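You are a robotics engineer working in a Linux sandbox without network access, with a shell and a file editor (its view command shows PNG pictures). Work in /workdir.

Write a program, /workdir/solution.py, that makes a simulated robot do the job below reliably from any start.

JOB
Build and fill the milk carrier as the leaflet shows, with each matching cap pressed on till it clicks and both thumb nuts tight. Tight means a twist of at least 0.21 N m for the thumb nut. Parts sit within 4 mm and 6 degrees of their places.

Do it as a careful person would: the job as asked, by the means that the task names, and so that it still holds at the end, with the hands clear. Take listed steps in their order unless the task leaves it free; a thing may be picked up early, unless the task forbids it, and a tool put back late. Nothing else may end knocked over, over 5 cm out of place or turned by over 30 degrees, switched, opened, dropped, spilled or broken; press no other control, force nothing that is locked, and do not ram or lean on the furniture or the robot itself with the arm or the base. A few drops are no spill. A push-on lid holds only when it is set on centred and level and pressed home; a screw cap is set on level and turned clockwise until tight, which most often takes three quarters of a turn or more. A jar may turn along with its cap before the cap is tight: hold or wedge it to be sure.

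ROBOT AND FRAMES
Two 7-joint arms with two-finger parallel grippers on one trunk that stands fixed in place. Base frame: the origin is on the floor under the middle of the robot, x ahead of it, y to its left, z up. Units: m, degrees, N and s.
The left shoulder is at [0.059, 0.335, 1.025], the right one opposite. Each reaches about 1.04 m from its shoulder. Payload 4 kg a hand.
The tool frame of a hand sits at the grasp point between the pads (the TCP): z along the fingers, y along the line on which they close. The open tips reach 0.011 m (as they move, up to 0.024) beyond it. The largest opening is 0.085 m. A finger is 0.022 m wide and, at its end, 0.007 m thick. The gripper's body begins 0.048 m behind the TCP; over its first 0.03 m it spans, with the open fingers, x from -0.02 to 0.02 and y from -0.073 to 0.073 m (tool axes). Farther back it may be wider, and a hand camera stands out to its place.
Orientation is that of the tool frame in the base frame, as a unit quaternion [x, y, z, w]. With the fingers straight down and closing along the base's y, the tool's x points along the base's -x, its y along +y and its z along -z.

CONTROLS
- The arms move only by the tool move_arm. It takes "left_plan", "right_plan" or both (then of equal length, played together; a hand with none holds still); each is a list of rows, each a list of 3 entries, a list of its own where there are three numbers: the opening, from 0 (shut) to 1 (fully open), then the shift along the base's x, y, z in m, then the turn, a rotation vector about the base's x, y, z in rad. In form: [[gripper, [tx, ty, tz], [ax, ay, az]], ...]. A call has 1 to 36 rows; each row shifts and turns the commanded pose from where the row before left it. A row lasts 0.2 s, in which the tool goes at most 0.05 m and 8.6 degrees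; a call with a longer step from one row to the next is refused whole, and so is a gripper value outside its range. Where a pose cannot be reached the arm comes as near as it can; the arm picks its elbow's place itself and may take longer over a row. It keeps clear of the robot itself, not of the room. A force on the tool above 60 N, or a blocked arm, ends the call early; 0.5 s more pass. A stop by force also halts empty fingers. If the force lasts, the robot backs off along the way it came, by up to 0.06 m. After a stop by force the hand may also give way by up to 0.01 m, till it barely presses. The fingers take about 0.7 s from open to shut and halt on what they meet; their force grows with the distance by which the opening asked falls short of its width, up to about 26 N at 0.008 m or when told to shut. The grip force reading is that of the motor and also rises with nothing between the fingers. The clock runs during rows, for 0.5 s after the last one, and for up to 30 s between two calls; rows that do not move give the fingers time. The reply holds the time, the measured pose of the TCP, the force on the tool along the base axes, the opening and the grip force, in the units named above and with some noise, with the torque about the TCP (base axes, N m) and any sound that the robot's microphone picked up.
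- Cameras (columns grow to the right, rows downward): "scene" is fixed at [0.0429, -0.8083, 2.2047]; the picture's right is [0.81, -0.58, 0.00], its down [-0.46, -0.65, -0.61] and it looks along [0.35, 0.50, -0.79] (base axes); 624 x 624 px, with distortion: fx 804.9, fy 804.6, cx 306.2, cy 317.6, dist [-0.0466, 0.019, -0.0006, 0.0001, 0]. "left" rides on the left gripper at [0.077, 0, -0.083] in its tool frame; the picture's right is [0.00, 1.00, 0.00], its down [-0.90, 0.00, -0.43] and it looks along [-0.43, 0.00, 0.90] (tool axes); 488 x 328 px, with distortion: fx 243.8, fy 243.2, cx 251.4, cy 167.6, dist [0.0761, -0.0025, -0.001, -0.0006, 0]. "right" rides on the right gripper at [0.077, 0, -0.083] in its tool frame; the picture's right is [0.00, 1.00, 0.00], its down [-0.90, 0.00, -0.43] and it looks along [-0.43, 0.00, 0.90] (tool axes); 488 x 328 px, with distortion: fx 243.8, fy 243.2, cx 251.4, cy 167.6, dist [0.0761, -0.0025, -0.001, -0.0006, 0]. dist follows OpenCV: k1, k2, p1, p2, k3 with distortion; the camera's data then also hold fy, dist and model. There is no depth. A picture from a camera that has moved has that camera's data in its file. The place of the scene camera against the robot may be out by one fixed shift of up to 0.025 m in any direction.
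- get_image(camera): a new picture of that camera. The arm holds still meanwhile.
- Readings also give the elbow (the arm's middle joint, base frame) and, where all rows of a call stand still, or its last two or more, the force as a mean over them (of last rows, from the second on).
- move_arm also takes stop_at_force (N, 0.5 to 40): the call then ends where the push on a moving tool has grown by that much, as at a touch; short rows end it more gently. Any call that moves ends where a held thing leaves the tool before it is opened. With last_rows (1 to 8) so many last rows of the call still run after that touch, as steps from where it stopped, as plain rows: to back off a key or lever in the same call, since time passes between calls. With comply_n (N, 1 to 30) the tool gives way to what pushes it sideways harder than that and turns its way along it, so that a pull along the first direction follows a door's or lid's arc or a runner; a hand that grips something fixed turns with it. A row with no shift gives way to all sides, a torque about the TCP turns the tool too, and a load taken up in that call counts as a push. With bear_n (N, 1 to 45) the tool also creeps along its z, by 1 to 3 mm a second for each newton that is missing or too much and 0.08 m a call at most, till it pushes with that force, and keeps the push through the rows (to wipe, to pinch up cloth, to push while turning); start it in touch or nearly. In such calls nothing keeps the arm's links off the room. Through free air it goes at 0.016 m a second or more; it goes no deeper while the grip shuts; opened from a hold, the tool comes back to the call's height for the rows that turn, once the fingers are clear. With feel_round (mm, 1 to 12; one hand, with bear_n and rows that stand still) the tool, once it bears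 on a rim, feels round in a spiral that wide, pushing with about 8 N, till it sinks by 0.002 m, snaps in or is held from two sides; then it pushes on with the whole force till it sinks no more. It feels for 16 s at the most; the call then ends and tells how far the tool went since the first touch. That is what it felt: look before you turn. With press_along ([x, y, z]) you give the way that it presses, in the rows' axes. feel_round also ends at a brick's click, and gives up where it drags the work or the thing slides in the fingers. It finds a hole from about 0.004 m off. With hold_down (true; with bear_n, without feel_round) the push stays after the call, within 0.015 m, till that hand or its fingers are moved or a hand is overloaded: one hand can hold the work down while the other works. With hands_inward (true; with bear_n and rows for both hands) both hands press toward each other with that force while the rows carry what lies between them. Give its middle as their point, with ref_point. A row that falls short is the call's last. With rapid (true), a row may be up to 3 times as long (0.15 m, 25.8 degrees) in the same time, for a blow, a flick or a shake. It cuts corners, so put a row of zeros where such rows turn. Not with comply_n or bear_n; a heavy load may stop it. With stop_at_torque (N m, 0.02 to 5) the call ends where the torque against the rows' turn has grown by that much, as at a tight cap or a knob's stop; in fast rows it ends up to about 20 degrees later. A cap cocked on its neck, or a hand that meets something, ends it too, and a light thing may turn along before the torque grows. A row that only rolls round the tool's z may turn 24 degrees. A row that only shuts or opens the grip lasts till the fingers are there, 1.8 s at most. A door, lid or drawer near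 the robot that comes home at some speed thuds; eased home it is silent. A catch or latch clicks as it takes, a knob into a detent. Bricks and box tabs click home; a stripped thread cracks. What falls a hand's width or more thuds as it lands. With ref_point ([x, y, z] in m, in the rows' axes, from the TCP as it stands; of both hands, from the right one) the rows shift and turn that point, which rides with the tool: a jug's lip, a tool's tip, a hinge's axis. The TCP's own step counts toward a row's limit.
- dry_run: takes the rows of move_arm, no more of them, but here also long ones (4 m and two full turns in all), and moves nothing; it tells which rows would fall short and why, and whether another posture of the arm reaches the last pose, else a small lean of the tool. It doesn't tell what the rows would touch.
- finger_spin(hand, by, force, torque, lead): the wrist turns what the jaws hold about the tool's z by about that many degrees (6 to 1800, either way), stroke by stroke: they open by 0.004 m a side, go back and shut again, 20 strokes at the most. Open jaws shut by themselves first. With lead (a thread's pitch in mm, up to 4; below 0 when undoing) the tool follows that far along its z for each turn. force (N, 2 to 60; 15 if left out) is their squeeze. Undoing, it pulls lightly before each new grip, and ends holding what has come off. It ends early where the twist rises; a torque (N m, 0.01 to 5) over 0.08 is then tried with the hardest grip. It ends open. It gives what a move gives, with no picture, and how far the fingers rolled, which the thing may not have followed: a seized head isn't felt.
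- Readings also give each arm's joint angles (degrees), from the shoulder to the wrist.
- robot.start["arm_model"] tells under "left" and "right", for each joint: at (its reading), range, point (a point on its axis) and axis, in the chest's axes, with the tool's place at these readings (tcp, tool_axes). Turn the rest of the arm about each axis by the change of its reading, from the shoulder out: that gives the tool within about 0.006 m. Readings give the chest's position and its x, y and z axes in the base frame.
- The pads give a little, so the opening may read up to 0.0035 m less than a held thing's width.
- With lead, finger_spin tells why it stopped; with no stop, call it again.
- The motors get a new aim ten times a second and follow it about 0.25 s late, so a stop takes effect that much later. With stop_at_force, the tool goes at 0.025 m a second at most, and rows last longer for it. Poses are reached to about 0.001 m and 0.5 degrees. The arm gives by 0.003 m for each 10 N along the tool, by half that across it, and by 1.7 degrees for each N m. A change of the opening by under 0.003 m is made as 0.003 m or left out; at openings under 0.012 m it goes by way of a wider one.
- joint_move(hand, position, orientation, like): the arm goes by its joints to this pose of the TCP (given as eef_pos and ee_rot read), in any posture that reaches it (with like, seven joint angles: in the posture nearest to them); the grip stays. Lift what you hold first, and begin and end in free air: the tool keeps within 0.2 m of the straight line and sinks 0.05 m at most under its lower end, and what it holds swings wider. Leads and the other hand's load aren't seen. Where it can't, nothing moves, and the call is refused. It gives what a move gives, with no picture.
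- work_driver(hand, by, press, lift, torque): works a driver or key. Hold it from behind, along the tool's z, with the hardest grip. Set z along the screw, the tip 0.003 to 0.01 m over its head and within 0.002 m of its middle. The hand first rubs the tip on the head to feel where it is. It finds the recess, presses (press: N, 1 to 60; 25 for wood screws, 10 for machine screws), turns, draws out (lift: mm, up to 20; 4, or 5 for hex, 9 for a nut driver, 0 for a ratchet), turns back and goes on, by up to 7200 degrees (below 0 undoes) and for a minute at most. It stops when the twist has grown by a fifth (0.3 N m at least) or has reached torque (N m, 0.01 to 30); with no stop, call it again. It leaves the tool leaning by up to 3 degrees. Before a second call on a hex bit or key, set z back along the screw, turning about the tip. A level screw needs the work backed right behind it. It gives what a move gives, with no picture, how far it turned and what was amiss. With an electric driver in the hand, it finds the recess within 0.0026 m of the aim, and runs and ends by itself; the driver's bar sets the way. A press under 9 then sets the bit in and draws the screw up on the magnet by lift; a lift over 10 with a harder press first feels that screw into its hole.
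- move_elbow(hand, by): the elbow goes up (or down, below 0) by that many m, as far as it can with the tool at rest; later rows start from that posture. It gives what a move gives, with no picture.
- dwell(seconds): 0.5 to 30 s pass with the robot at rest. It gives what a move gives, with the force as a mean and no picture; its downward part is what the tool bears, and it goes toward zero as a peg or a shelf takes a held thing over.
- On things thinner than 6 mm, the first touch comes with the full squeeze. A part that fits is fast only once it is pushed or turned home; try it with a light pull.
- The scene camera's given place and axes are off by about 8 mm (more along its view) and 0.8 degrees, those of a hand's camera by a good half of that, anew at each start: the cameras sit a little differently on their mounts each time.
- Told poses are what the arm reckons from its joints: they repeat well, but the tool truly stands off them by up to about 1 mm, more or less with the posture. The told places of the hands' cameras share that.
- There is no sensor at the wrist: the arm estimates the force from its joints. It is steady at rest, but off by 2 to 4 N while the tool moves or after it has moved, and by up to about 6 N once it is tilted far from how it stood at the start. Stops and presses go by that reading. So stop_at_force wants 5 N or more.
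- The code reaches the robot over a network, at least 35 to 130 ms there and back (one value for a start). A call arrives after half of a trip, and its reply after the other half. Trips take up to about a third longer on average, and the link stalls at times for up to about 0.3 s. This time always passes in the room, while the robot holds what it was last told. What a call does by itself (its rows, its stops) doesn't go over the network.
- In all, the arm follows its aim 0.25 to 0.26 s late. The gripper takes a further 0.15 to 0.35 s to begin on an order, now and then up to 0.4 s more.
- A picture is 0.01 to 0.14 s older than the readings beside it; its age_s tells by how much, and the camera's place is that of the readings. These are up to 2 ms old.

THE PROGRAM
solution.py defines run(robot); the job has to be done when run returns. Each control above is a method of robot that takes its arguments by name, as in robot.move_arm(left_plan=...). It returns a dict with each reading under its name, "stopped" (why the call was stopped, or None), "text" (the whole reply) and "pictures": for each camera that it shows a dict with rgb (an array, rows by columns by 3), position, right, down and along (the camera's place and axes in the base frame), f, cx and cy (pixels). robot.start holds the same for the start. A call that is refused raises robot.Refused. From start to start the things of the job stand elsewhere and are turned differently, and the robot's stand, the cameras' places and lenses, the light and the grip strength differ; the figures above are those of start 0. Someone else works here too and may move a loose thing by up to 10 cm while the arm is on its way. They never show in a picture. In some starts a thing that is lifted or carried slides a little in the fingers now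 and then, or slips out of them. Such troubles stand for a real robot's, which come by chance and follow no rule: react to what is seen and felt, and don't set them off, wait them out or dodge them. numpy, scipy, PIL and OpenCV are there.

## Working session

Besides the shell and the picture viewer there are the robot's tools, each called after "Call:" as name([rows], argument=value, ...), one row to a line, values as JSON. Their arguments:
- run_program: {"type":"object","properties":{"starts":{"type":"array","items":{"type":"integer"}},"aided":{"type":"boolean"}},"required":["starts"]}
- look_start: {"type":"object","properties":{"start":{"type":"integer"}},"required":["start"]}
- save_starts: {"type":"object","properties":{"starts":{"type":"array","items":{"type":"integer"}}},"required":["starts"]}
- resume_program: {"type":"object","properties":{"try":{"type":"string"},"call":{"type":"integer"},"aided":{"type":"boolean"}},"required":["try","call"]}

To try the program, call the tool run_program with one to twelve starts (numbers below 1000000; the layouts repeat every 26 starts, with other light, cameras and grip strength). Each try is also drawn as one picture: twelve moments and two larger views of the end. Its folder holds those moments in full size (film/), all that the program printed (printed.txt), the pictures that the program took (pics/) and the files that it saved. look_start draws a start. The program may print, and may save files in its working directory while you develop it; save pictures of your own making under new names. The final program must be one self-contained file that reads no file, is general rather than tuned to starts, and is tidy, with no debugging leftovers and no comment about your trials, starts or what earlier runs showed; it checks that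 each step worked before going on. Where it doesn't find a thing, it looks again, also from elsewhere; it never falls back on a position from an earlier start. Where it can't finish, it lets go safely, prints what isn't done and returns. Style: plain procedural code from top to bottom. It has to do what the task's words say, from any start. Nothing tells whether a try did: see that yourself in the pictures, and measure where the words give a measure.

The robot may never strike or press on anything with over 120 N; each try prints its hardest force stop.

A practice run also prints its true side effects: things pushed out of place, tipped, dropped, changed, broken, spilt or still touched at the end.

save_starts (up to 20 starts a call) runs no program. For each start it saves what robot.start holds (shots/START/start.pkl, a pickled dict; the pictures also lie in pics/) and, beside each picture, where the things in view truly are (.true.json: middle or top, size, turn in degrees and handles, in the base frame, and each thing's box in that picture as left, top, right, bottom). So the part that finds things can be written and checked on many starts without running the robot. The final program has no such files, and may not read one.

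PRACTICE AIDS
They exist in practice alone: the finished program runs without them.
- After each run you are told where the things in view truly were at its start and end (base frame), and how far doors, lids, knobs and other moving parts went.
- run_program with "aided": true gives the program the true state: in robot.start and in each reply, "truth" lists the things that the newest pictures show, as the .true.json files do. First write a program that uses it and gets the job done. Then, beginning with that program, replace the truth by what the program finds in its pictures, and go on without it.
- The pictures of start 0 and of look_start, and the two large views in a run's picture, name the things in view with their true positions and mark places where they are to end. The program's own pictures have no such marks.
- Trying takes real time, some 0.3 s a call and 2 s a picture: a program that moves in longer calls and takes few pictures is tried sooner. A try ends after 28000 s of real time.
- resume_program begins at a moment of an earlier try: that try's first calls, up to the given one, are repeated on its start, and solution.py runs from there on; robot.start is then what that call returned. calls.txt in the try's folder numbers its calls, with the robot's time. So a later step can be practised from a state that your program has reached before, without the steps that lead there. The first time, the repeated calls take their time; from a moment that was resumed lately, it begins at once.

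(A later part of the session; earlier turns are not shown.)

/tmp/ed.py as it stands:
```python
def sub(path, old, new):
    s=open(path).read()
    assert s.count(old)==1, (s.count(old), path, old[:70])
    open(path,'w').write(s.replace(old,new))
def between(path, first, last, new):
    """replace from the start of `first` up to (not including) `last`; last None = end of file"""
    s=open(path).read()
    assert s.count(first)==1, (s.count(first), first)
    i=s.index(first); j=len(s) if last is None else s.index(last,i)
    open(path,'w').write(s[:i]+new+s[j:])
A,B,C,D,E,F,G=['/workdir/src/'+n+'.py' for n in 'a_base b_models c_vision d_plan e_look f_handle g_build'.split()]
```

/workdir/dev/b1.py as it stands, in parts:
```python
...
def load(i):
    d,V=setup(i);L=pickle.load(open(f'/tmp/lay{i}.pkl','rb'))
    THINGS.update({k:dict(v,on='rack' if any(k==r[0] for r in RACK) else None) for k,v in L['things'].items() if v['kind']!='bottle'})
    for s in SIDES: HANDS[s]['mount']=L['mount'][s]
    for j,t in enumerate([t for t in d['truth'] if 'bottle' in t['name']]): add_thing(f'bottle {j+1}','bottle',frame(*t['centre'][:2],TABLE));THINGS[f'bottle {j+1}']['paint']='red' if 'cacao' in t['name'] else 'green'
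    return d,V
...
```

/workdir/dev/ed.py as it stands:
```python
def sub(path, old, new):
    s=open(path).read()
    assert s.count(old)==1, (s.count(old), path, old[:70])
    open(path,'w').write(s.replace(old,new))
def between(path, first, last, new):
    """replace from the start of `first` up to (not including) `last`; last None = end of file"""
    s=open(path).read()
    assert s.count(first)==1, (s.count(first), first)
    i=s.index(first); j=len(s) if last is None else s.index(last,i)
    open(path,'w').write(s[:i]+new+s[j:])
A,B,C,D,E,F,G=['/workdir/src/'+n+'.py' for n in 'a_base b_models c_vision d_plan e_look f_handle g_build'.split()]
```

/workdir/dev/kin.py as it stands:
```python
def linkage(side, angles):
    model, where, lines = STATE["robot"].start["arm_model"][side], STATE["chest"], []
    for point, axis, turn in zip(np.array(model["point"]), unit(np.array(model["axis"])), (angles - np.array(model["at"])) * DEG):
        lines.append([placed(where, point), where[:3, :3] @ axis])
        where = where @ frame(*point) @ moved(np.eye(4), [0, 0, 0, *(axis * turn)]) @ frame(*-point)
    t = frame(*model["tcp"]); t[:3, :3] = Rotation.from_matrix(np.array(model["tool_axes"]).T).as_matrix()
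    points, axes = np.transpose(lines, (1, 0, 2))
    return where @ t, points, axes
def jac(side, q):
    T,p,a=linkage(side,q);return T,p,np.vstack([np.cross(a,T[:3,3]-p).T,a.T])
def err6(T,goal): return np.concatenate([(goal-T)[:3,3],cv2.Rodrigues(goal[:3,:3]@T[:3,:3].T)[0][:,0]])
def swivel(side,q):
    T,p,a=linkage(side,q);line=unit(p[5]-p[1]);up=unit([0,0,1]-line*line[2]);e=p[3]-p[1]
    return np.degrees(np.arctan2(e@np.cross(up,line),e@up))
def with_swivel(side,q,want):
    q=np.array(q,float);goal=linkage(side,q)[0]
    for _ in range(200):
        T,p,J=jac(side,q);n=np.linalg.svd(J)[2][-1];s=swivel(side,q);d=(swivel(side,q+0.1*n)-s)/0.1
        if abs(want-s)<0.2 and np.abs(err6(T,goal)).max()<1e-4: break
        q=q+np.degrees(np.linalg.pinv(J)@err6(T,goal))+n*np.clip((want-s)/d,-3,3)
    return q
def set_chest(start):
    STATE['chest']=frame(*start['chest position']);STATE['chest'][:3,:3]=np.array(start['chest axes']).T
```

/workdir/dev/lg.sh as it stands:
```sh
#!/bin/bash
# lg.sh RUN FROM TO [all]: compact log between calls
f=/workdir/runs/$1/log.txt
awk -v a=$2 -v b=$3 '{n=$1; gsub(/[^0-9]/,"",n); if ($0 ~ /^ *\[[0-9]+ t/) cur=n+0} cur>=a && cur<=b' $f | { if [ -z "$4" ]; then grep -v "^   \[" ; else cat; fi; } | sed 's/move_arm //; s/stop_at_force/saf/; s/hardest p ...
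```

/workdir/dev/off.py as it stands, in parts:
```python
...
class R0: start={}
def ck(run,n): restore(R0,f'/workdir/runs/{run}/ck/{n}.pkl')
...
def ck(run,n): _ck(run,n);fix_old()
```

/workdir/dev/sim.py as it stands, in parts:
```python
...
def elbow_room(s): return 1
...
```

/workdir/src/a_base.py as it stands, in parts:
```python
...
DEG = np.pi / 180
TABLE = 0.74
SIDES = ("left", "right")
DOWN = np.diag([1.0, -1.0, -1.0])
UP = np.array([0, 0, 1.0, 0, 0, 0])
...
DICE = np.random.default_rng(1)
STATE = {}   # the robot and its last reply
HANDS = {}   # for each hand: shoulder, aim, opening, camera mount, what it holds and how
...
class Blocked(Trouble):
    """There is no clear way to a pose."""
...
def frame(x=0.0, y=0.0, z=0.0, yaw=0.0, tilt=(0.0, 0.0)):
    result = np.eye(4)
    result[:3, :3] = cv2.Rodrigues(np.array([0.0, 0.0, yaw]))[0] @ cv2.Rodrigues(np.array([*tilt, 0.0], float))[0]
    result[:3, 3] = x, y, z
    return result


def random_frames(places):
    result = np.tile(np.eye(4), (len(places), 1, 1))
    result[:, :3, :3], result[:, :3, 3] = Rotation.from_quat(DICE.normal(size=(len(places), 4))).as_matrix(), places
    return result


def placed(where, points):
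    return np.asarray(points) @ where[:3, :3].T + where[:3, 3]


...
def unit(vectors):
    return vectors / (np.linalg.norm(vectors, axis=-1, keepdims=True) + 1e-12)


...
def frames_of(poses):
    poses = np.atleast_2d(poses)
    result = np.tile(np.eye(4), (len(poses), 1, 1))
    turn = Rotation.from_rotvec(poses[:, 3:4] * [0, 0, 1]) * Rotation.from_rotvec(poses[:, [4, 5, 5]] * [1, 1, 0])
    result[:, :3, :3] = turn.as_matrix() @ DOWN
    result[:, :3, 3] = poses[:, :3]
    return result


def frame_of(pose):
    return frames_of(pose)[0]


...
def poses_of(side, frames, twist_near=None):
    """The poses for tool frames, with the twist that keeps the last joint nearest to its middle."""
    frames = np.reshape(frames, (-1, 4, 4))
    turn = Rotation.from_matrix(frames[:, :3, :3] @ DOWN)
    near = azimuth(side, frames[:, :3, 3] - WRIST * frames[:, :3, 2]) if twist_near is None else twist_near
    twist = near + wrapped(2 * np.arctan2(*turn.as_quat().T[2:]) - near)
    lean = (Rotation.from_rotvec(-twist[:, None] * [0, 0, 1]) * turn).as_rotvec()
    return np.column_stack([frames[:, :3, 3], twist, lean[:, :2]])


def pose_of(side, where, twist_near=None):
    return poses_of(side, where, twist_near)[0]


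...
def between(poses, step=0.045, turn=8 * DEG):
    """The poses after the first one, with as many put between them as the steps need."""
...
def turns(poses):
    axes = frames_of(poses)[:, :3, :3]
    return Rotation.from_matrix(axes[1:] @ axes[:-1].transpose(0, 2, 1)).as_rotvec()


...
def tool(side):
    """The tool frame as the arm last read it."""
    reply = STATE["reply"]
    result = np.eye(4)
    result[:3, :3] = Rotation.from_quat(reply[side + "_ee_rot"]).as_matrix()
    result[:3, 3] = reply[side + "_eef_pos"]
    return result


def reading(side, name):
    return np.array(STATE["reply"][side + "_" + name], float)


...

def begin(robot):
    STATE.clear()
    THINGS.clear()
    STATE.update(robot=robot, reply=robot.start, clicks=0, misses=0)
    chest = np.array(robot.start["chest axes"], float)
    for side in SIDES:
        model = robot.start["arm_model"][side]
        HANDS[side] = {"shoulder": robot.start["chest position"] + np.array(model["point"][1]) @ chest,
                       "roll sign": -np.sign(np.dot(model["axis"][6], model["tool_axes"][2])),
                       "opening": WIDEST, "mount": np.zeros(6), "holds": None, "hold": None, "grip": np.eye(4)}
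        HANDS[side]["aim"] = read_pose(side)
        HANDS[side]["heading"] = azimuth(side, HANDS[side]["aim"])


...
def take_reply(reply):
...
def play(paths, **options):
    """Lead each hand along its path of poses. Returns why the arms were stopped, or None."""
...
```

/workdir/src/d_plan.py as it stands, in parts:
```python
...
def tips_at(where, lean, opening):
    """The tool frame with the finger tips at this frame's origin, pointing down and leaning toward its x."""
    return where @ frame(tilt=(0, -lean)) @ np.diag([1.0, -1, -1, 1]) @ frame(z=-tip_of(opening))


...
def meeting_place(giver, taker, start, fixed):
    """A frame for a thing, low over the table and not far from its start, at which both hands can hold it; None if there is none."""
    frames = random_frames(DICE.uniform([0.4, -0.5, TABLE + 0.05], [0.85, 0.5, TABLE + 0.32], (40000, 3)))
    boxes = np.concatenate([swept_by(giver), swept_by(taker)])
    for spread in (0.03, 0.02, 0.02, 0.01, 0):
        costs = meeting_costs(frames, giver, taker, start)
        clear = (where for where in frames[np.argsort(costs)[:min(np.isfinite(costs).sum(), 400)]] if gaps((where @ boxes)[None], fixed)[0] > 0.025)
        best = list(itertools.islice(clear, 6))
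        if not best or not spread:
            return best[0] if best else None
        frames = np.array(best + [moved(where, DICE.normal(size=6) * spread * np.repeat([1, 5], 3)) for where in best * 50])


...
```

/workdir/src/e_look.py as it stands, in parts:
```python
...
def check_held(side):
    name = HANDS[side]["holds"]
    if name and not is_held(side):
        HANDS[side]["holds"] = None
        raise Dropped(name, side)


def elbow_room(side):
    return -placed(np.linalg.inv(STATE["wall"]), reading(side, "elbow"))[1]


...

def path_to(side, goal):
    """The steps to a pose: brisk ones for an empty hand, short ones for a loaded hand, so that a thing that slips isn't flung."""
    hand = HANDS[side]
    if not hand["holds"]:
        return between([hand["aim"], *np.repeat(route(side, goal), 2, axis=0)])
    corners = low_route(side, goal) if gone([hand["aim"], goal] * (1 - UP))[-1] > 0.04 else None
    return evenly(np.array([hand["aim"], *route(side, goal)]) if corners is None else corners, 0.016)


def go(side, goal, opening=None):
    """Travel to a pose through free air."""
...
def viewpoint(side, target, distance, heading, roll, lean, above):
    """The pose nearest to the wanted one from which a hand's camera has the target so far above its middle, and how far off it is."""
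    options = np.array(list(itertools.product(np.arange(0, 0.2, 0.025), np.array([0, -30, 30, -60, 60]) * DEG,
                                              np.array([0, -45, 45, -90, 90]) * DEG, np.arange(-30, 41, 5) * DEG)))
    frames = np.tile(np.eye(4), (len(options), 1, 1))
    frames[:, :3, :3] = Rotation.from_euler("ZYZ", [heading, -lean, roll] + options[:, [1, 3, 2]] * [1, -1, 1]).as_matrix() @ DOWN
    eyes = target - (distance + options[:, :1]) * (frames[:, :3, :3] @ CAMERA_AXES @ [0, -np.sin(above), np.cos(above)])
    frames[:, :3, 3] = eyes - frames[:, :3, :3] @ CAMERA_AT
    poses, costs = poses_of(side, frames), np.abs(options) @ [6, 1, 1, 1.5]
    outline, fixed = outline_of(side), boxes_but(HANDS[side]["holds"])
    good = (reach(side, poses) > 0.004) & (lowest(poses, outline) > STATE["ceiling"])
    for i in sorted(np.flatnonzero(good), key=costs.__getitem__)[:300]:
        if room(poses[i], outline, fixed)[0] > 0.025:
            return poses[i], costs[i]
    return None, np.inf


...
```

```bash
cd /workdir; sed -n 90,98p src/c_wvision2.py; sed -n 152,160p src/c_wvision2.py; sed -n 222,230p src/c_wvision2.py; grep -n "def moved" -A8 src/*.py; cat dev/vis.py | head -40; cat dev/head.py
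```

```text
def frames_on_edges(model, edges):
    """Frames that put a thing's edge on one of these, and a face next to it through another one, or else level or upright."""
    rows, found = model["edges"], [NOTHING]
    own = np.tile(np.eye(4), (4, len(rows), 1, 1))
    for k, (sign, face) in enumerate(itertools.product((-1, 1), (6, 9))):
        along, normal = sign * rows[:, 3:6], rows[:, face:face + 3]
        own[k, :, :3] = np.stack([along, np.cross(normal, along), normal, rows[:, :3]], -1)
    own = own.reshape(-1, 4, 4)
def levelled(name, frames, ups):
    """The frames turned about the thing's heart, so that these directions in it point up."""
    axes = np.cross(unit(ups), frames[:, 2, :3])
    turn = np.tile(np.eye(4), (len(frames), 1, 1))
    turn[:, :3, :3] = Rotation.from_rotvec(unit(axes) * np.arcsin(np.linalg.norm(axes, axis=1, keepdims=True))).as_matrix()
    return frames @ heart_of(name) @ turn @ np.linalg.inv(heart_of(name))


def laid_down(name, frames):
        order = np.argsort(-merit)
        cells = np.round(((frames[order] @ heart)[:, :3] * [size * bool(model_of(name)["symmetry"]), 0, size, 1]).reshape(-1, 12) / 0.004)
        frames = frames[order[np.sort(np.unique(cells, axis=0, return_index=True)[1])][:int(20 + 30000 * spread)]]
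        stirs = np.tile(np.eye(4), (len(frames), 24, 1, 1))
        stirs[..., :3, :3] = Rotation.from_rotvec(DICE.normal(size=(len(frames) * 24, 3)) * spread / size).as_matrix().reshape(-1, 24, 3, 3)
        stirs[..., :3, 3] = DICE.normal(size=(len(frames), 24, 3)) * spread / 2
        stirs[:, :len(flips)] = flips
        frames = (frames[:, None] @ heart @ stirs @ np.linalg.inv(heart)).reshape(-1, 4, 4)

src/c_vision.py:23:def moved(where, twist):
src/c_vision.py-24-    """The frame shifted and turned in its own axes."""
src/c_vision.py-25-    step = np.eye(4)
src/c_vision.py-26-    step[:3, :3], step[:3, 3] = cv2.Rodrigues(np.array(twist[3:], float))[0], twist[:3]
src/c_vision.py-27-    return where @ step
src/c_vision.py-28-
src/c_vision.py-29-
src/c_vision.py-30-def eye_of(view):
src/c_vision.py-31-    return moved(view["told"], HANDS[view["camera"]]["mount"]) if view["camera"] in SIDES else view["told"]
import sys,time,glob,pickle;sys.path.insert(0,'/workdir/dev')
for f in sorted(glob.glob('/workdir/src/*.py')): exec(compile(open(f).read(),f,'exec'))
from data import dataset
from mont import mont
np.set_printoptions(precision=4,suppress=True,linewidth=170)
def setup(i):
    d=dataset(i)
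    class R: start=d['start']
    begin(R);V=[]
    for c in d['shots']:
        h=c['cam']
        if h!='scene': STATE['reply']={h+'_eef_pos':c['tcp'],h+'_ee_rot':c['quat'],h+'_opening':c['opening']}
        v=make_view(h,c);v['tag']=c['tag'];V.append(v)
    STATE['reply']=d['start']
    for h in SIDES: STATE[h+' grey']=table_grey([v for v in V if v['camera']==h])
    return d,V
PAL={'grey':(110,110,110),'white':(255,255,255),'wood':(90,150,210),'brown':(40,60,130),'red':(0,0,255),'green':(0,255,0),'olive':(60,120,60),'blue':(255,80,0),'yellow':(0,255,255),'cream':(200,255,255)}
def cmap(v):
    m=colour_map(v);o=np.zeros(m.shape+(3,),np.uint8)
    for k in ['white','grey','cream','brown','wood','olive','green','red','blue','yellow']: o[m&colours(k)>0]=PAL[k]
    return o
def overlay(v,names=None,z=2,crop=None):
    im=cv2.resize(np.clip(v['image'][:,:,::-1]*1.3,0,255).astype(np.uint8),None,fx=z,fy=z,interpolation=cv2.INTER_CUBIC)
    for n in names or THINGS:
        s=trace(v,n,0.001)
        if not s: continue
        pl,w=peaks(s,np.zeros(len(s['pixels'])),1.5)
        for p,a,b in zip(s['pixels'],pl,w):
            cv2.circle(im,tuple((((p+.5)*z-.5)*16).astype(int).tolist()),14,(0,255,0) if b>.3 and abs(a)<.8 else (255,0,255),-1,cv2.LINE_AA,4)
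    return im if crop is None else im[crop[1]*z:crop[3]*z,crop[0]*z:crop[2]*z]
import glob
_keep=globals().get('run')
for _f in sorted(glob.glob('/workdir/src/*.py'))+['/workdir/dev/hooks.py']: exec(compile(open(_f).read(),_f,'exec'))
run=_keep
```

```bash
cd /workdir; python3 - <<'E'
exec(open('/workdir/dev/ed.py').read());H='/workdir/src/c_wvision2.py'
between(A,'def random_frames(places):','def placed(','''def frames_at(turns, places=0.0):
    result = np.tile(np.eye(4), (len(turns), 1, 1))
    result[:, :3, :3], result[:, :3, 3] = turns.as_matrix(), places
    return result


''')
sub(A,'''    result = np.tile(np.eye(4), (len(poses), 1, 1))
    turn = Rotation.from_rotvec(poses[:, 3:4] * [0, 0, 1]) * Rotation.from_rotvec(poses[:, [4, 5, 5]] * [1, 1, 0])
    result[:, :3, :3] = turn.as_matrix() @ DOWN
    result[:, :3, 3] = poses[:, :3]
    return result
''','''    turn = Rotation.from_rotvec(poses[:, 3:4] * [0, 0, 1]) * Rotation.from_rotvec(poses[:, [4, 5, 5]] * [1, 1, 0])
    return frames_at(turn, poses[:, :3]) @ DOWN
''')
sub(A,'DOWN = np.diag([1.0, -1.0, -1.0])','DOWN = np.diag([1.0, -1.0, -1.0, 1.0])')
sub(A,'turn = Rotation.from_matrix(frames[:, :3, :3] @ DOWN)','turn = Rotation.from_matrix((frames @ DOWN)[:, :3, :3])')
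sub(A,'''    reply = STATE["reply"]
    result = np.eye(4)
    result[:3, :3] = Rotation.from_quat(reply[side + "_ee_rot"]).as_matrix()
    result[:3, 3] = reply[side + "_eef_pos"]
    return result
''','''    return frames_at(Rotation.from_quat([reading(side, "ee_rot")]), reading(side, "eef_pos"))[0]
''')
sub(A,'''    STATE.update(robot=robot, reply=robot.start, clicks=0, misses=0)
    chest = np.array(robot.start["chest axes"], float)
    for side in SIDES:
        model = robot.start["arm_model"][side]
        HANDS[side] = {"shoulder": robot.start["chest position"] + np.array(model["point"][1]) @ chest,
''','''    STATE.update(robot=robot, reply=robot.start, clicks=0, misses=0)
    for side in SIDES:
        model = robot.start["arm_model"][side]
        HANDS[side] = {"shoulder": linkage(side, reading(side, "joint angles")[None])[1][0, 1],
''')
sub(A,'def begin(robot):','''def linkage(side, angles):
    """For each set of joint angles: the tool's frame, a point on each joint's axis, and these axes."""
    start = STATE["robot"].start
    model, points, axes = start["arm_model"][side], [], []
    where = frames_at(Rotation.from_matrix([np.transpose(start["chest axes"])]), start["chest position"])
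    for point, axis, turn in zip(np.array(model["point"]), unit(np.array(model["axis"])), (angles - model["at"]).T * DEG):
        where = where @ frames_at(Rotation.from_rotvec(np.outer(turn, axis)), point)
        points.append(where[:, :3, 3])
        axes.append(where[:, :3, :3] @ axis)
        where = where @ frame(*-point)
    return where @ frames_at(Rotation.from_matrix([np.transpose(model["tool_axes"])]), model["tcp"]), np.stack(points, 1), np.stack(axes, 1)


def stepped(side, angles, goal, swing=0.0):
    """The joint angles after the least change that brings the tool to the goal, as the arm itself would make it, and a swing of the elbow."""
    where, points, axes = linkage(side, angles)
    rates = np.concatenate([np.cross(axes, where[:, None, :3, 3] - points), axes], 2).transpose(0, 2, 1)
    rates = np.concatenate([rates, np.linalg.svd(rates)[2][:, 6:]], 1)
    turn = Rotation.from_matrix(goal[:3, :3] @ where[:, :3, :3].transpose(0, 2, 1)).as_rotvec()
    error = np.column_stack([(goal - where)[:, :3, 3], turn, swing * np.sign(np.linalg.det(rates))])
    return angles + np.clip(np.linalg.pinv(rates) @ error[..., None] / DEG, -30, 30)[..., 0]


def begin(robot):''')
sub(D,'@ np.diag([1.0, -1, -1, 1]) @','@ DOWN @')
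sub(D,'''    frames = random_frames(DICE.uniform([0.4, -0.5, TABLE + 0.05], [0.85, 0.5, TABLE + 0.32], (40000, 3)))
''','''    frames = frames_at(Rotation.from_quat(DICE.normal(size=(40000, 4))), DICE.uniform([0.4, -0.5, TABLE + 0.05], [0.85, 0.5, TABLE + 0.32], (40000, 3)))
''')
sub(E,'''    frames = np.tile(np.eye(4), (len(options), 1, 1))
    frames[:, :3, :3] = Rotation.from_euler("ZYZ", [heading, -lean, roll] + options[:, [1, 3, 2]] * [1, -1, 1]).as_matrix() @ DOWN
''','''    frames = frames_at(Rotation.from_euler("ZYZ", [heading, -lean, roll] + options[:, [1, 3, 2]] * [1, -1, 1])) @ DOWN
''')
sub(H,'''    turn = np.tile(np.eye(4), (len(frames), 1, 1))
    turn[:, :3, :3] = Rotation.from_rotvec(unit(axes) * np.arcsin(np.linalg.norm(axes, axis=1, keepdims=True))).as_matrix()
''','''    turn = frames_at(Rotation.from_rotvec(unit(axes) * np.arcsin(np.linalg.norm(axes, axis=1, keepdims=True))))
''')
sub(H,'''        stirs = np.tile(np.eye(4), (len(frames), 24, 1, 1))
        stirs[..., :3, :3] = Rotation.from_rotvec(DICE.normal(size=(len(frames) * 24, 3)) * spread / size).as_matrix().reshape(-1, 24, 3, 3)
        stirs[..., :3, 3] = DICE.normal(size=(len(frames), 24, 3)) * spread / 2
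''','''        twirl, shift = DICE.normal(size=(2, len(frames) * 24, 3)) * spread
        stirs = frames_at(Rotation.from_rotvec(twirl / size), shift / 2).reshape(-1, 24, 4, 4)
''')
between(E,'def elbow_room(side):','def path_to(','''def comfort(side, angles):
    """How far each posture keeps the elbow from the wall and from lying on its side, and the joints from their ends and from lining up."""
    _, points, axes = linkage(side, angles)
    joints = np.minimum(np.abs(angles) - [-99, 5, -99, -99, -99, 14, -99], [170, 120, 170, 180, 170, 114, 170] - np.abs(angles))
    return np.min([-placed(np.linalg.inv(STATE["wall"]), points[:, 3])[:, 1] - 0.11, 0.2 * (0.72 - np.abs(axes[:, 3, 2])), 0.2 * DEG * joints.min(1)], axis=0)


def swing_elbow(side, postures):
    """Go through the postures with the tool at rest. Returns whether the arm did."""
    robot, where = STATE["robot"], frame_of(HANDS[side]["aim"])
    pose = {"position": where[:3, 3].tolist(), "orientation": Rotation.from_matrix(where[:3, :3]).as_quat().tolist()}
    try:
        return not any(take_reply(robot.joint_move(hand=side, like=like, **pose))["stopped"] for like in postures.tolist())
    except robot.Refused:
        return False


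def mind_elbow(side, path):
    """Swing the elbow round if the path would else lead the arm into an awkward posture. Returns how many steps the arm can then go."""
    swings = [np.tile(reading(side, "joint angles"), (2, 1))]
    for _ in range(12):
        swings.append(stepped(side, swings[-1], tool(side), np.array([-10, 10]) * DEG))
    postures = [np.concatenate(swings)]
    for goal in frames_of(path[:60]):
        postures.append(stepped(side, postures[-1], goal))
    ease = np.minimum(comfort(side, np.concatenate(postures)), 0.03).reshape(len(postures), -1, 2)
    worst, barred = np.minimum.accumulate(ease[1:]), np.minimum.accumulate(ease[0]) < min(ease[0, 0, 0], 0) - 0.002
    merit = np.average(worst, 0, 0.93 ** np.arange(len(worst))) - 0.0005 * np.arange(13)[:, None] - barred
    far, way = np.unravel_index(np.argmax(merit), merit.shape) if worst[-1, 0, 0] < 0 else (0, 0)
    if not swing_elbow(side, np.array(swings)[1:far + 1, way]):
        far = 0
        if worst[0, 0, 0] < min(ease[0, 0, 0], -0.035):
            raise Blocked(f"no room for the {side} elbow")
    return int(np.clip(np.sum(worst[:, far, way] > min(ease[0, far, way], 0) - 0.006), 1, 12 if worst[-1, far, way] < 0.03 else 36))


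def follow(side, path):
    """Go along the path, stretch by stretch. Returns why the arm was stopped, or None."""
    stopped = None
    while len(path) and not stopped:
        count = mind_elbow(side, path)
        check_held(side)
        stopped, path = play({side: np.vstack([HANDS[side]["aim"], path[:count]])}), path[count:]
    check_held(side)
    return stopped


''')
E
grep -n "DOWN\|random_frames" src/*.py | grep -v "^src/a_base.py:2[0-9]:"; head -c 600 runs/034_start133/calls.txt; dev/lg.sh 034_start133 409 530 a | grep -v "align\|LOOKED" | cut -c1-150 | head -120
```

```text
src/a_base.py:165:    return frames_at(turn, poses[:, :3]) @ DOWN
src/a_base.py:180:    turn = Rotation.from_matrix((frames @ DOWN)[:, :3, :3])
src/c_wvision2.py:147:    frames = random_frames(DICE.choice(points, 20000))
src/d_plan.py:155:    return where @ frame(tilt=(0, -lean)) @ DOWN @ frame(z=-tip_of(opening))
src/e_look.py:107:    frames = frames_at(Rotation.from_euler("ZYZ", [heading, -lean, roll] + options[:, [1, 3, 2]] * [1, -1, 1])) @ DOWN
1 4.4 s move_arm
2 9.9 s move_arm
3 12.3 s move_arm
4 12.4 s get_image
5 14.8 s move_arm
6 16.5 s move_arm
7 18.2 s move_arm
8 18.4 s get_image
9 20.6 s move_arm
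10 22.0 s move_arm
11 22.1 s get_image
12 24.3 s move_arm
13 25.9 s move_arm
14 26.0 s get_image
15 28.0 s move_arm
16 29.6 s move_arm
17 30.4 s move_arm
18 32.9 s move_arm
19 32.9 s get_image
20 36.1 s move_arm
21 36.2 s get_image
22 39.2 s move_arm
23 39.2 s get_image
24 48.8 s move_arm
25 50.1 s move_arm
26 51.7 s move_arm
27 51.8 s get_image
28 53.9 s move_arm
29 54.0 s get_image
30 57.6 s move_arm
31 59.3 s move_arm
32 59.4 s get[409 t749 p89] CHECKPOINT 409 dropped
   [411 t751] right 2 {} pos[765.3,-267.2,935.8] F[0.2,-1.2,-0.4] op47.1 j[5,55,4,39,-7,77,22]   
   [412 t752] right 5 {} pos[759.3,-269.6,975.7] F[-1.4,-1.1,-0.3] op47.1 j[4,53,4,36,-6,82,21]   
   [413 t754] right 4 {} pos[711,-271.7,996.4] F[1.9,-0.1,-0.9] op0 j[9,40,8,60,-6,66,4]   
   [415 t759] right 22 {} pos[736.8,-221.5,997.4] F[-0.5,1.2,-0.6] op0 j[15,53,-4,34,19,88,108]   
   [417 t764] right 18 {} pos[648.8,-277.3,966.9] F[0.1,-1.1,-1.1] op0 j[12,24,9,102,-12,22,11]   
   [419 t768] right 18 {} pos[745.9,-315.6,997.1] F[-1.8,-0.5,0.5] op0 j[2,55,31,34,-42,93,-101]   
   [421 t773] right 22 {} pos[743.2,-268.4,1002.1] F[0.1,-0.2,-1.1] op0 j[10,56,24,26,-21,95,6]   
   [423 t795] right 3 {} pos[797.6,-309.4,961.4] F[-0.5,0.3,-0.7] op0 j[16,54,43,47,-39,70,17]   
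   [425 t801] right 26 {} pos[828.8,-173.4,909.7] F[3,1.2,0.6] op0 j[36,67,36,40,9,61,104]   
   [426 t802] right 3 {} pos[802.1,-192.4,925.8] F[1.5,-1.2,0.7] op0 j[33,70,36,26,7,80,100]   
   [428 t808] right 21 {} pos[737.4,-268.4,1040.4] F[-0.1,-0.1,-1.1] op0 j[17,45,34,45,-26,81,39]   
   [429 t810] right 10 {} pos[752.3,-311.3,937.6] F[-0.1,-0.5,-0.1] op0 j[20,40,31,85,-41,32,31]   
   [431 t816] right 26 {} pos[751.6,-485.7,972.7] F[-3.4,-3.7,1.3] op0 j[-20,65,41,27,-74,100,-67]   
   [432 t818] right 4 {} pos[809,-425.2,926.8] F[-3.3,-1.6,-1.4] op0 j[-17,71,38,24,-77,92,-88]   
   [434 t824] right 25 {} pos[812,-309.3,966] F[0.6,-1.2,-0.5] op0 j[12,61,47,30,-43,83,12]   
[435 t824 p100] SET ASIDE bottle 2
[435 t824 p100] plan aside bottle 2 ['right','left','right'] 13s
[435 t824 p100] TAKE bottle 2 right 5 grip [0,-7.3,35.3] rot[-58.1,-58.1,-75.7] to pass
   [436 t855] right 3 {} pos[823.3,-303.4,930.9] F[-2.4,0.2,0.2] op73.9 j[12,63,47,32,-46,79,1]   
   [438 t857] right 4 {} pos[832.2,-303.9,812] F[0,-0.2,-1] op73.9 j[13,70,45,40,-49,66,5]   
   [440 t859] right 10 {'saf': 8} pos[842.8,-303.1,773.7] F[-0.9,0.9,1.2] op73.9 j[12,74,44,36,-49,64,4]   
   [441 t862] right 2 {} pos[842.8,-303,774.1] F[-0.1,-0.4,1.1] op53.6 j[12,74,44,36,-49,64,4]   
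   [442 t864] right 4 {'saf': 20} pos[842.7,-302,794.6] F[-1.1,0.7,-5.6] op53.6 j[12,73,47,35,-51,67,4]   
[442 t864 p102] took True
[442 t864 p102] HAND OVER bottle 2 left at [701.1,-22.2,911.2] rot[-16.6,46.5,4.2] grip [0,5.1,69.5] rot[69.3,-69.3,69.3]
   [443 t872] right 30 {} pos[727.9,-18.4,937.6] F[-4.9,-7.6,0.1] op53.6 j[-2,75,-5,49,-84,85,78]   
   [445 t875] left 3 {} pos[512.3,241.5,965.4] F[-1.3,-1.4,0.7] op74.9 j[12,17,0,103,4,47,-26]   
   [446 t876] left 4 {} pos[550.9,208.2,957.9] F[-1.1,-0.7,-2] op74.9 j[6,18,-6,109,-6,29,-16]   
   [447 t877] left 3 {} pos[587.2,171.8,987.1] F[-0.9,-2.4,-0.9] op74.9 j[-27,26,-39,106,-23,25,15]   
   [448 t878] move_elbow left 0 {'hand': 'left','by': 0.1} pos[587.3,172.8,987.2] F[1.2,-1.1,-1.3] op74.9 j[-22,24,-32,106,-31,27,22]   
   [449 t880] left 2 {} pos[601,148.5,1004.7] F[0.9,0.1,-0.7] op74.9 j[-30,30,-41,103,-36,29,33]  stopped in row 2 (left hand): the arm was blocked (u
   [450 t881] move_elbow left 0 {'hand': 'left','by': 0.1} pos[600.6,149.5,1004.6] F[0.2,0.3,0.8] op74.9 j[-12,25,-16,103,-55,38,48]   {'the left uppe
   [451 t882] left 2 {} pos[600.5,150.3,1025.1] F[0.8,-1.3,-1.7] op74.9 j[-12,23,-15,102,-52,40,44]   {'HP': '122 N','stops so far': 1}
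   [452 t884] left 2 {} pos[594.6,140.9,1040.6] F[3.5,-0.6,-2.5] op74.9 j[3,22,-1,92,-38,51,21]   {'HP': '122 N','stops so far': 1}
   [453 t885] left 3 {} pos[623,113.4,1023.5] F[1.4,-1.7,0.6] op74.9 j[-12,28,-20,97,-52,39,42]   {'HP': '122 N','stops so far': 1}
   [454 t886] move_elbow left 0 {'hand': 'left','by': 0.1} pos[623.3,113.2,1022.3] F[0.9,-1.5,0.7] op74.9 j[-12,28,-20,97,-52,39,43]   {'HP': '122 N',
   [455 t888] left 2 {} pos[646.5,87.9,1007.2] F[1.2,-2.1,0] op74.9 j[-20,38,-33,97,-63,33,64]  stopped in row 2 (left hand): the arm was blocked (upp
   [456 t889] move_elbow left 0 {'hand': 'left','by': 0.1} pos[646.3,87.8,1007.5] F[0.7,-2.7,0.5] op74.9 j[-7,34,-12,98,-76,44,70]   {'HP': '122 N','s
   [457 t890] left 2 {} pos[646.1,87.8,1027.5] F[1.5,-2.9,-1.6] op74.9 j[-7,32,-12,97,-73,45,66]   {'HP': '122 N','stops so far': 2}
   [458 t892] left 2 {} pos[660.6,7,1041.8] F[0.1,-0.3,-1.3] op74.9 j[-2,38,-14,86,-71,48,63]   {'HP': '122 N','stops so far': 2}
   [459 t893] left 2 {} pos[668.9,-33.1,1048.5] F[1.2,-1.9,-0.4] op74.9 j[1,42,-15,80,-70,49,62]   {'HP': '122 N','stops so far': 2}
   [460 t894] left 3 {} pos[609.3,25.4,1052.5] F[0.7,-1.3,-1.4] op74.9 j[-15,50,-24,91,-81,68,83]   {'HP': '122 N','stops so far': 2}
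   [461 t895] move_elbow left 0 {'hand': 'left','by': 0.1} pos[609.7,26.1,1051.6] F[0.6,-1.5,-0.9] op74.9 j[-10,49,-17,91,-84,73,84]   {'HP': '122 N',
   [462 t896] left 2 {} pos[590.5,45.8,1053] F[-0.3,-0.4,-1.4] op74.9 j[-14,53,-18,93,-85,80,87]   {'HP': '122 N','stops so far': 2}
   [463 t898] move_elbow left 0 {'hand': 'left','by': 0.1} pos[590.6,45.6,1052.9] F[-0.6,0,-2.1] op74.9 j[-10,52,-12,93,-87,84,88]   {'HP': '122 N','s
   [464 t899] left 2 {} pos[633.4,90.4,1067.8] F[1.4,-1.7,0.1] op74.9 j[-14,52,-13,99,-99,83,95]   {'HP': '122 N','stops so far': 2}
   [465 t900] move_elbow left 0 {'hand': 'left','by': 0.1} pos[633.1,90.4,1068.1] F[2.2,-0.8,-0.1] op74.9 j[-6,50,1,100,-105,93,93]   {'HP': '122 N','
   [466 t902] left 2 {} pos[674.8,136.4,1082.2] F[0.3,-1.4,-0.8] op74.9 j[-8,51,-1,104,-118,93,100]   {'HP': '122 N','stops so far': 2}
   [467 t902] left 2 {} pos[718.1,181.7,1097.1] F[0.3,0.4,-2.4] op74.9 j[-9,52,-4,106,-132,93,107]   {'HP': '122 N','stops so far': 2}
   [468 t903] move_elbow left 0 {'hand': 'left','by': 0.1} pos[717.4,181.1,1097.3] F[-0.1,0.6,-2.2] op74.9 j[-9,52,-4,106,-132,94,107]   {'HP': '122 N
   [469 t904] left 2 {} pos[760.2,227,1112.2] F[1.7,-3,-1.4] op74.9 j[-9,55,-7,103,-146,95,114]   {'HP': '122 N','stops so far': 2}
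   [470 t905] move_elbow left 0 {'hand': 'left','by': 0.1} pos[759.8,226.8,1111.9] F[1.7,-3,-0.7] op74.9 j[-9,55,-7,104,-146,95,114]   {'HP': '122 N',
   [471 t907] left 2 {} pos[758.4,206.4,1093.9] F[0,-2.1,-1.1] op74.9 j[-8,57,-6,101,-141,94,112]   {'HP': '122 N','stops so far': 2}
   [472 t908] move_elbow left 0 {'hand': 'left','by': 0.1} pos[758.3,206.4,1094.1] F[-0.1,-2.2,-1.1] op74.9 j[-8,57,-6,101,-141,94,112]   {'HP': '122 
   [473 t909] left 2 {} pos[754.3,164.8,1056.4] F[0.4,-1.1,-0.8] op74.9 j[-6,61,-2,95,-132,94,107]   {'HP': '122 N','stops so far': 2}
   [474 t910] left 2 {} pos[750.6,124.1,1020.9] F[1.6,-0.6,-1] op74.9 j[-5,66,0,86,-123,93,102]   {'HP': '122 N','stops so far': 2}
   [475 t911] left 2 {} pos[746,83,984.8] F[0.4,-1.3,0.5] op74.9 j[-2,71,1,74,-115,94,97]   {'HP': '122 N','stops so far': 2}
   [476 t912] left 2 {} pos[741.8,41.7,947.9] F[1,-1.4,-2.7] op74.9 j[0,78,2,59,-108,94,90]   {'HP': '122 N','stops so far': 2}
   [477 t912] left 1 {} pos[741.9,41.8,948] F[0.9,-1.4,-2.7] op74.9 j[0,78,2,59,-108,94,90]   {'HP': '122 N','stops so far': 2}
   [478 t915] left 10 {'saf': 8} pos[748.2,5.5,956.8] F[1.5,-0.4,-3.4] op74.9 j[4,78,2,57,-111,92,88]   {'HP': '122 N','stops so far': 2}
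   [479 t917] left 2 {} pos[748.7,5.9,956.5] F[1.4,0.2,-3.3] op53.6 j[4,78,2,57,-111,92,88]   {'HP': '122 N','stops so far': 2}
   [480 t919] right 2 {} pos[726,-16.9,936.8] F[-4.1,-3.6,1.8] op62.9 j[-2,75,-5,50,-83,85,78]   {'HP': '122 N','stops so far': 2}
   [481 t921] right 5 {} pos[726,-56.7,938.9] F[-3.9,-5.8,3.2] op62.9 j[-5,75,-5,50,-82,88,78]   {'HP': '122 N','stops so far': 2}
[481 t921 p103] handed True
[481 t921 p103] HAND OVER bottle 2 right at [580,-365.1,752.8] rot[25,-25.6,32.4] grip [-2,0,144.5] rot[179.8,0,7.9]
   [482 t926] right 23 {} pos[441.3,-473.1,1041.1] F[0.3,0.9,0.4] op62.9 j[7,16,36,92,-10,76,11]   {'HP': '122 N','stops so far': 2}
[482 t926 p103] route 7.8s
   [483 t938] left 8 {} pos[763.8,-3.4,1064.5] F[2.3,-0.4,-5.4] op53.6 j[4,66,1,65,-114,85,85]   {'HP': '122 N','stops so far': 2}
   [484 t941] left 8 {} pos[781,-13.5,1188.8] F[3.6,-1.9,-5.3] op53.6 j[6,54,0,67,-119,75,79]   {'HP': '122 N','stops so far': 2}
   [485 t943] left 9 {} pos[767.3,-57,1241.9] F[1.7,-1.1,-4.7] op53.6 j[13,42,5,67,-108,58,68]   {'HP': '122 N','stops so far': 2}
   [486 t947] left 11 {} pos[703.3,-156.3,1186.9] F[1.2,-0.6,-4.2] op53.6 j[40,36,24,62,-66,41,39]   {'HP': '122 N','stops so far': 2}
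   [487 t952] left 19 {} pos[569.4,-318.8,1037.8] F[0.6,-0.9,-5.4] op53.6 j[99,74,82,74,-43,12,-11]   {'HP': '122 N','stops so far': 2}
   [488 t957] left 19 {} pos[557.3,-396,812.2] F[0.7,-2.7,-3.7] op53.6 j[85,87,62,74,2,-36,-35]   {'HP': '122 N','stops so far': 2}
   [490 t962] right 16 {} pos[522.9,-458.7,901.5] F[-3.1,-1.8,0.3] op52.8 j[-38,36,2,100,-48,61,104]   {'HP': '122 N','stops so far': 2}
   [491 t965] right 10 {'saf': 8} pos[537.5,-436.7,871.4] F[-1.7,-1.9,0.7] op52.8 j[-36,39,1,102,-51,56,105]   {'HP': '122 N','stops so far': 2}
   [492 t966] right 2 {} pos[537.8,-437.9,871.5] F[-0.5,-3.3,0.4] op32.9 j[-36,38,1,102,-51,56,105]   {'HP': '122 N','stops so far': 2}
   [493 t969] left 2 {} pos[556.4,-394.6,812.3] F[1.5,-2.9,-1.5] op62.9 j[85,87,62,74,2,-36,-35]   {'HP': '122 N','stops so far': 2}
   [494 t971] left 5 {} pos[533.4,-366.4,821.7] F[0.1,-2.4,-0.8] op62.9 j[89,85,61,84,2,-42,-34]   {'HP': '122 N','stops so far': 2}
[494 t971 p104] handed True
[494 t971 p104] PUT DOWN [743.7,-399.2,740] rot[0,0,-0.1]
   [495 t980] left 20 {} pos[477.8,198.5,1035.2] F[0.6,0.5,-0.7] op62.9 j[-23,28,-70,93,-142,-76,142]   {'HP': '122 N','stops so far': 2}
   [496 t982] move_elbow left 0 {'hand': 'left','by': 0.1} pos[478.4,198.7,1034.8] F[-0.8,-2.1,-1.6] op62.9 j[-10,19,-44,93,-155,-69,154]   {'HP': '12
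   [497 t982] left 2 {} pos[472.5,280.1,1068.3] F[1.5,-1.8,-0.3] op62.9 j[-29,23,-57,85,-157,-83,155]   {'HP': '122 N','stops so far': 2}
   [498 t984] move_elbow left 0 {'hand': 'left','by': 0.1} pos[472.9,279.7,1067.8] F[2,-0.5,-0.6] op62.9 j[-11,16,-28,85,-168,-80,165]   {'HP': '122 N
   [499 t985] left 2 {} pos[467.3,271.5,1040.4] F[-0.8,0.9,0.5] op62.9 j[-17,18,-34,89,-170,-76,170]   {'HP': '122 N','stops so far': 2}
   [500 t986] move_elbow left 0 {'hand': 'left','by': 0.1} pos[467.4,271.4,1040.4] F[-0.6,1,0.4] op62.9 j[-17,18,-34,89,-170,-76,170]   {'HP': '122 N'
   [501 t987] left 1 {} pos[467.4,271.4,1040.4] F[-0.5,1,0.4] op62.9 j[-17,18,-34,89,-170,-76,170]   {'HP': '122 N','stops so far': 2}
   [502 t988] move_elbow left 0 {'hand': 'left','by': 0.1} pos[467.4,271.4,1040.4] F[-0.5,0.9,0.4] op62.9 j[-17,18,-34,89,-170,-76,170]   {'HP': '122 
   [503 t992] right 18 {} pos[741.2,-397.8,919.2] F[-1.8,0.4,-5.1] op32.9 j[2,56,28,42,-24,81,16]   {'HP': '122 N','stops so far': 2}
   [505 t995] right 7 {'saf': 8} pos[741.3,-398.3,892.4] F[0.1,1.1,-5.5] op32.9 j[3,57,27,45,-24,77,16]   {'HP': '122 N','stops so far': 2}
   [506 t997] right 5 {'saf': 8} pos[742.2,-398,885.2] F[0.5,-1.3,-2.6] op32.9 j[3,58,27,46,-24,76,16]   {'HP': '122 N','stops so far': 2}
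   [507 t998] right 2 {} pos[741.7,-397.9,883.3] F[-0.5,0.2,-0.5] op47.1 j[3,58,27,45,-24,76,16]   {'HP': '122 N','stops so far': 2}
   [508 t1000] right 5 {} pos[738.9,-398.1,923.8] F[0.6,-0.8,-1] op47.1 j[3,56,29,42,-25,82,16]   {'HP': '122 N','stops so far': 2}
[510 t1001 p106] CHECKPOINT 510 aside
[510 t1001 p106] TAKE bottle 2 right 23.2 grip [-2,0,144.5] rot[179.8,0,7.9] to [637.8,-16.4,756] rot[0,0,93.7]
   [511 t1002] right 2 {} pos[737.2,-396.4,924.6] F[0.3,-0.6,-0.4] op59.3 j[3,55,29,43,-25,81,16]   {'HP': '122 N','stops so far': 2}
   [513 t1005] right 10 {'saf': 8} pos[741.1,-396.9,884.5] F[-1.1,1,0] op59.3 j[4,58,28,46,-26,76,17]   {'HP': '122 N','stops so far': 2}
   [514 t1006] right 2 {} pos[741.1,-397,884.9] F[-0.3,-0.3,0.5] op32.9 j[4,58,28,46,-26,76,17]   {'HP': '122 N','stops so far': 2}
   [515 t1008] right 3 {'saf': 20} pos[741.2,-396.1,896.1] F[0.1,-1.3,-5.3] op32.9 j[3,57,28,45,-25,77,17]   {'HP': '122 N','stops so far': 2}
[515 t1008 p107] took True
   [516 t1018] right 36 {} pos[634.2,-104.1,1079.4] F[0.2,-1.1,-6.2] op32.9 j[23,44,13,35,-13,99,57]   {'HP': '122 N','stops so far': 2}
   [517 t1021] right 10 {} pos[637.6,-18,996.1] F[-2,-0.5,-4.9] op32.9 j[29,52,11,34,-13,92,70]   {'HP': '122 N','stops so far': 2}
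   [519 t1022] right 1 {'saf': 8} pos[636.2,-18.1,993.2] F[-0.6,-0.8,-5] op32.9 j[29,52,11,35,-13,92,71]   {'HP': '122 N','stops so far': 2}
   [520 t1023] right 1 {'saf': 8} pos[636.4,-16.7,995.1] F[-1.3,-0.1,-3.6] op32.9 j[29,52,11,34,-13,92,71]   {'HP': '122 N','stops so far': 2}
   [521 t1024] right 1 {'saf': 8} pos[636.3,-18.1,994.5] F[-0.7,-1.3,-5] op32.9 j[29,52,11,35,-13,92,71]   {'HP': '122 N','stops so far': 2}
   [522 t1025] right 1 {'saf': 8} pos[636.4,-18,994.6] F[-0.8,-1.1,-4.9] op32.9 j[29,52,11,35,-13,92,71]   {'HP': '122 N','stops so far': 2}
[522 t1025 p108] steered [-0.5,-0.3,-0.3] rot[0,0.1,0]
   [523 t1030] right 25 {'saf': 8} pos[636.3,-17,901.8] F[-1,-0.3,-0.3] op32.9 j[30,54,10,48,-13,77,73]   {'HP': '122 N','stops so far': 2}
[523 t1030 p108] part [0.5,0.1,0.9] rot[0.2,0.1,0]
   [524 t1032] right 5 {'saf': 10} pos[636.4,-17.2,901.8] F[0.5,-1.3,-0.9] op32.9 j[30,54,11,48,-14,78,74]  stopped in row 4 
[524 t1032 p108] part [0.3,0.5,0.9] rot[0.3,0.1,0]
   [525 t1033] right 2 {} pos[636.4,-17.3,901.9] F[-0.1,-1.3,0] op47.1 j[30,54,10,48,-13,77,73]   {'HP': '122 N','stops so far': 2}
   [526 t1034] right 5 {} pos[635.8,-21,941.6] F[0.1,1.6,-1.1] op47.1 j[29,52,10,45,-12,82,72]   {'HP': '122 N','stops so far': 2}
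[528 t1036 p109] CHECKPOINT 528 seated bottle
[528 t1036 p109] SEAT bottle [35.5,-50.5,0] rot[0,0,0]
[528 t1036 p109] TAKE bottle 1 right 23.5 grip [-2,0,144.5] rot[179.8,0,7.9] to [643.7,-116.4,756] rot[0,0,64.3]
   [529 t1041] right 20 {} pos[621.1,-283.2,925.5] F[-0.5,-1.3,1.1] op59.3 j[23,39,32,78,-21,64,11]   {'HP': '122 N','stops so far': 2}
```

```bash
cd /workdir; python3 - <<'E'
exec(open('/workdir/dev/ed.py').read());H='/workdir/src/c_wvision2.py'
sub(A,'def placed(','''def random_frames(places):
    return frames_at(Rotation.from_quat(DICE.normal(size=(len(places), 4))), places)


def placed(''')
sub(D,'frames = frames_at(Rotation.from_quat(DICE.normal(size=(40000, 4))), DICE.uniform(','frames = random_frames(DICE.uniform(')
E
cat > /tmp/chk.py <<'E'
import re,sys
exec(open('/workdir/dev/off.py').read())
st=pickle.load(open('/workdir/shots/3/start.pkl','rb'));R0.start=st
run=sys.argv[1];c=sorted(int(f[:-4]) for f in os.listdir(f'/workdir/runs/{run}/ck'))[0];ck(run,c)
print('shoulder room',-placed(np.linalg.inv(STATE['wall']),HANDS['left']['shoulder'])[1])
last={};E=[]
for l in open(f'/workdir/runs/{run}/log.txt'):
    m=re.match(r'\s+\[(\d+) t\d+\] (\w+) (left|right) (\d+) .*? j(\[.*?\]).*wall (\S+)',l)
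    if not m: continue
    n,call,side,rows,q,w=m.groups();q=np.array(eval(q),float);rows=int(rows)
    if side in last and call=='move_arm' and rows<=4 and 'stopped' not in l:
        q0=last[side];T0,T1=linkage(side,np.array([q0,q]))[0];p0=pose_of(side,T0);p1=pose_of(side,T1,p0[3]);a=q0[None]
        for g in frames_of(np.linspace(p0,p1,rows+1)[1:]): a=stepped(side,a,g)
        d=(linkage(side,a)[1][0,3]-linkage(side,q[None])[1][0,3])*1000;mv=np.linalg.norm(linkage(side,q0[None])[1][0,3]-linkage(side,q[None])[1][0,3])*1000
        E.append(np.linalg.norm(d))
        if np.linalg.norm(d)>8 or mv>70: print(n,side,rows,'moved %.0f'%mv,'err',d.round(0),q,a.round(0),w)
    last[side]=q
print(np.percentile(E,[50,90,99]))
E
python3 /tmp/chk.py 034_start133 | head -30
```

```text
shoulder room 0.14706553934681277
33 left 3 moved 74 err [-0.  0.  0.] [ 3. 22.  5. 85. -4. 39.  3.] [[ 3. 22.  5. 85. -4. 39.  3.]] 0.15
68 left 4 moved 82 err [0. 1. 1.] [ 45.  43.   8.  96.  16.  27. -53.] [[ 45.  43.   8.  96.  16.  27. -53.]] 0.35
83 left 4 moved 106 err [-2. -4.  1.] [  3.  45. -14.  58.  11.  64.  -3.] [[  4.  45. -12.  58.  10.  64.  -2.]] 0.16
85 left 3 moved 96 err [-0.  0.  0.] [ -1.  24. -15.  84.   7.  69.  -4.] [[ -1.  24. -15.  84.   7.  69.  -4.]] 0.14
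108 left 3 moved 93 err [-2. -4.  1.] [ 11.  35. -19.  67.  13.  70. -10.] [[ 12.  35. -17.  67.  12.  70. -10.]] 0.19
109 left 4 moved 110 err [0. 2. 0.] [ 19.  49. -18.  45.  15.  72.  -6.] [[ 19.  49. -19.  45.  16.  72.  -7.]] 0.25
158 left 4 moved 74 err [-1.  1.  1.] [-3. 55. -9. 35.  7. 86.  9.] [[ -3.  55. -10.  35.   7.  86.   9.]] 0.13
413 right 4 moved 98 err [-1. -0.  1.] [ 9. 40.  8. 60. -6. 66.  4.] [[ 9. 40.  8. 60. -6. 66.  4.]] 0.78
423 right 3 moved 37 err [ -6. -35.  18.] [ 16.  54.  43.  47. -39.  70.  17.] [[ 10.  51.  25.  47. -22.  66.  10.]] 0.72
447 left 3 moved 103 err [ -8. -16.   6.] [-27.  26. -39. 106. -23.  25.  15.] [[-23.  24. -33. 106. -32.  26.  23.]] 0.06
452 left 2 moved 42 err [-2. 10.  1.] [  3.  22.  -1.  92. -38.  51.  21.] [[ -1.  22.  -6.  92. -34.  49.  18.]] 0.16
453 left 3 moved 62 err [ -4. -22.   4.] [-12.  28. -20.  97. -52.  39.  42.] [[ -6.  27. -11.  97. -57.  42.  45.]] 0.11
460 left 3 moved 101 err [-2.  5.  1.] [-15.  50. -24.  91. -81.  68.  83.] [[-16.  50. -25.  91. -81.  67.  84.]] 0.06
497 left 2 moved 56 err [-17. -32.  11.] [ -29.   23.  -57.   85. -157.  -83.  155.] [[ -21.   18.  -42.   86. -164.  -81.  162.]] 0.07
499 left 2 moved 19 err [-3. -8.  2.] [ -17.   18.  -34.   89. -170.  -76.  170.] [[ -14.   17.  -29.   89. -172.  -76.  172.]] 0.11
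544 left 2 moved 94 err [-14. -35.  13.] [ -20.   31.  -48.   81. -155.  -74.  161.] [[ -12.   27.  -33.   82. -164.  -71.  168.]] 0.07
546 left 2 moved 95 err [-14. -36.  16.] [ -13.   40.  -44.   71. -150.  -71.  162.] [[  -6.   36.  -29.   72. -161.  -68.  169.]] 0.09
548 left 2 moved 87 err [-12. -29.  15.] [  -7.   48.  -40.   58. -148.  -69.  166.] [[  -2.   45.  -26.   59. -160.  -66.  172.]] 0.11
550 left 2 moved 101 err [-11. -27.  16.] [  -1.   58.  -37.   42. -146.  -70.  171.] [[   3.   55.  -21.   43. -161.  -67.  176.]] 0.14
581 left 2 moved 74 err [ 1.  4. -4.] [ -10.   62.  -61.   53. -124.  -72.  159.] [[ -11.   63.  -63.   54. -122.  -73.  158.]] 0.08
583 left 3 moved 90 err [-14. -43.  17.] [ -10.   44.  -38.   74. -150.  -60.  162.] [[  -2.   40.  -21.   75. -164.  -57.  171.]] 0.09
585 left 2 moved 30 err [ -5. -16.   5.] [  -7.   38.  -29.   78. -159.  -60.  167.] [[  -4.   37.  -23.   78. -164.  -59.  170.]] 0.11
587 left 2 moved 64 err [-12. -36.  11.] [ -16.   32.  -40.   84. -157.  -67.  163.] [[  -7.   29.  -25.   85. -166.  -65.  170.]] 0.09
589 left 3 moved 89 err [-13. -45.   7.] [ -22.   19.  -42.   90. -167.  -76.  168.] [[  -3.   15.  -15.   91. -176.  -75.  177.]] 0.09
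594 left 2 moved 94 err [-12. -35.  11.] [ -16.   30.  -41.   81. -159.  -73.  164.] [[  -7.   27.  -25.   82. -168.  -71.  171.]] 0.09
596 left 2 moved 94 err [-14. -33.  16.] [ -14.   41.  -47.   71. -148.  -72.  160.] [[  -8.   37.  -33.   72. -158.  -69.  166.]] 0.08
598 left 2 moved 95 err [-12. -35.  13.] [  -4.   47.  -33.   59. -153.  -68.  168.] [[   3.   44.  -17.   60. -166.  -65.  175.]] 0.12
599 left 2 moved 87 err [ -8. -16.  14.] [  -3.   59.  -43.   42. -141.  -71.  169.] [[  -1.   57.  -32.   43. -151.  -68.  172.]] 0.13
629 left 2 moved 80 err [ 1.  4. -2.] [  -8.   59.  -54.   53. -130.  -69.  161.] [[  -9.   59.  -55.   54. -128.  -69.  160.]] 0.09
```

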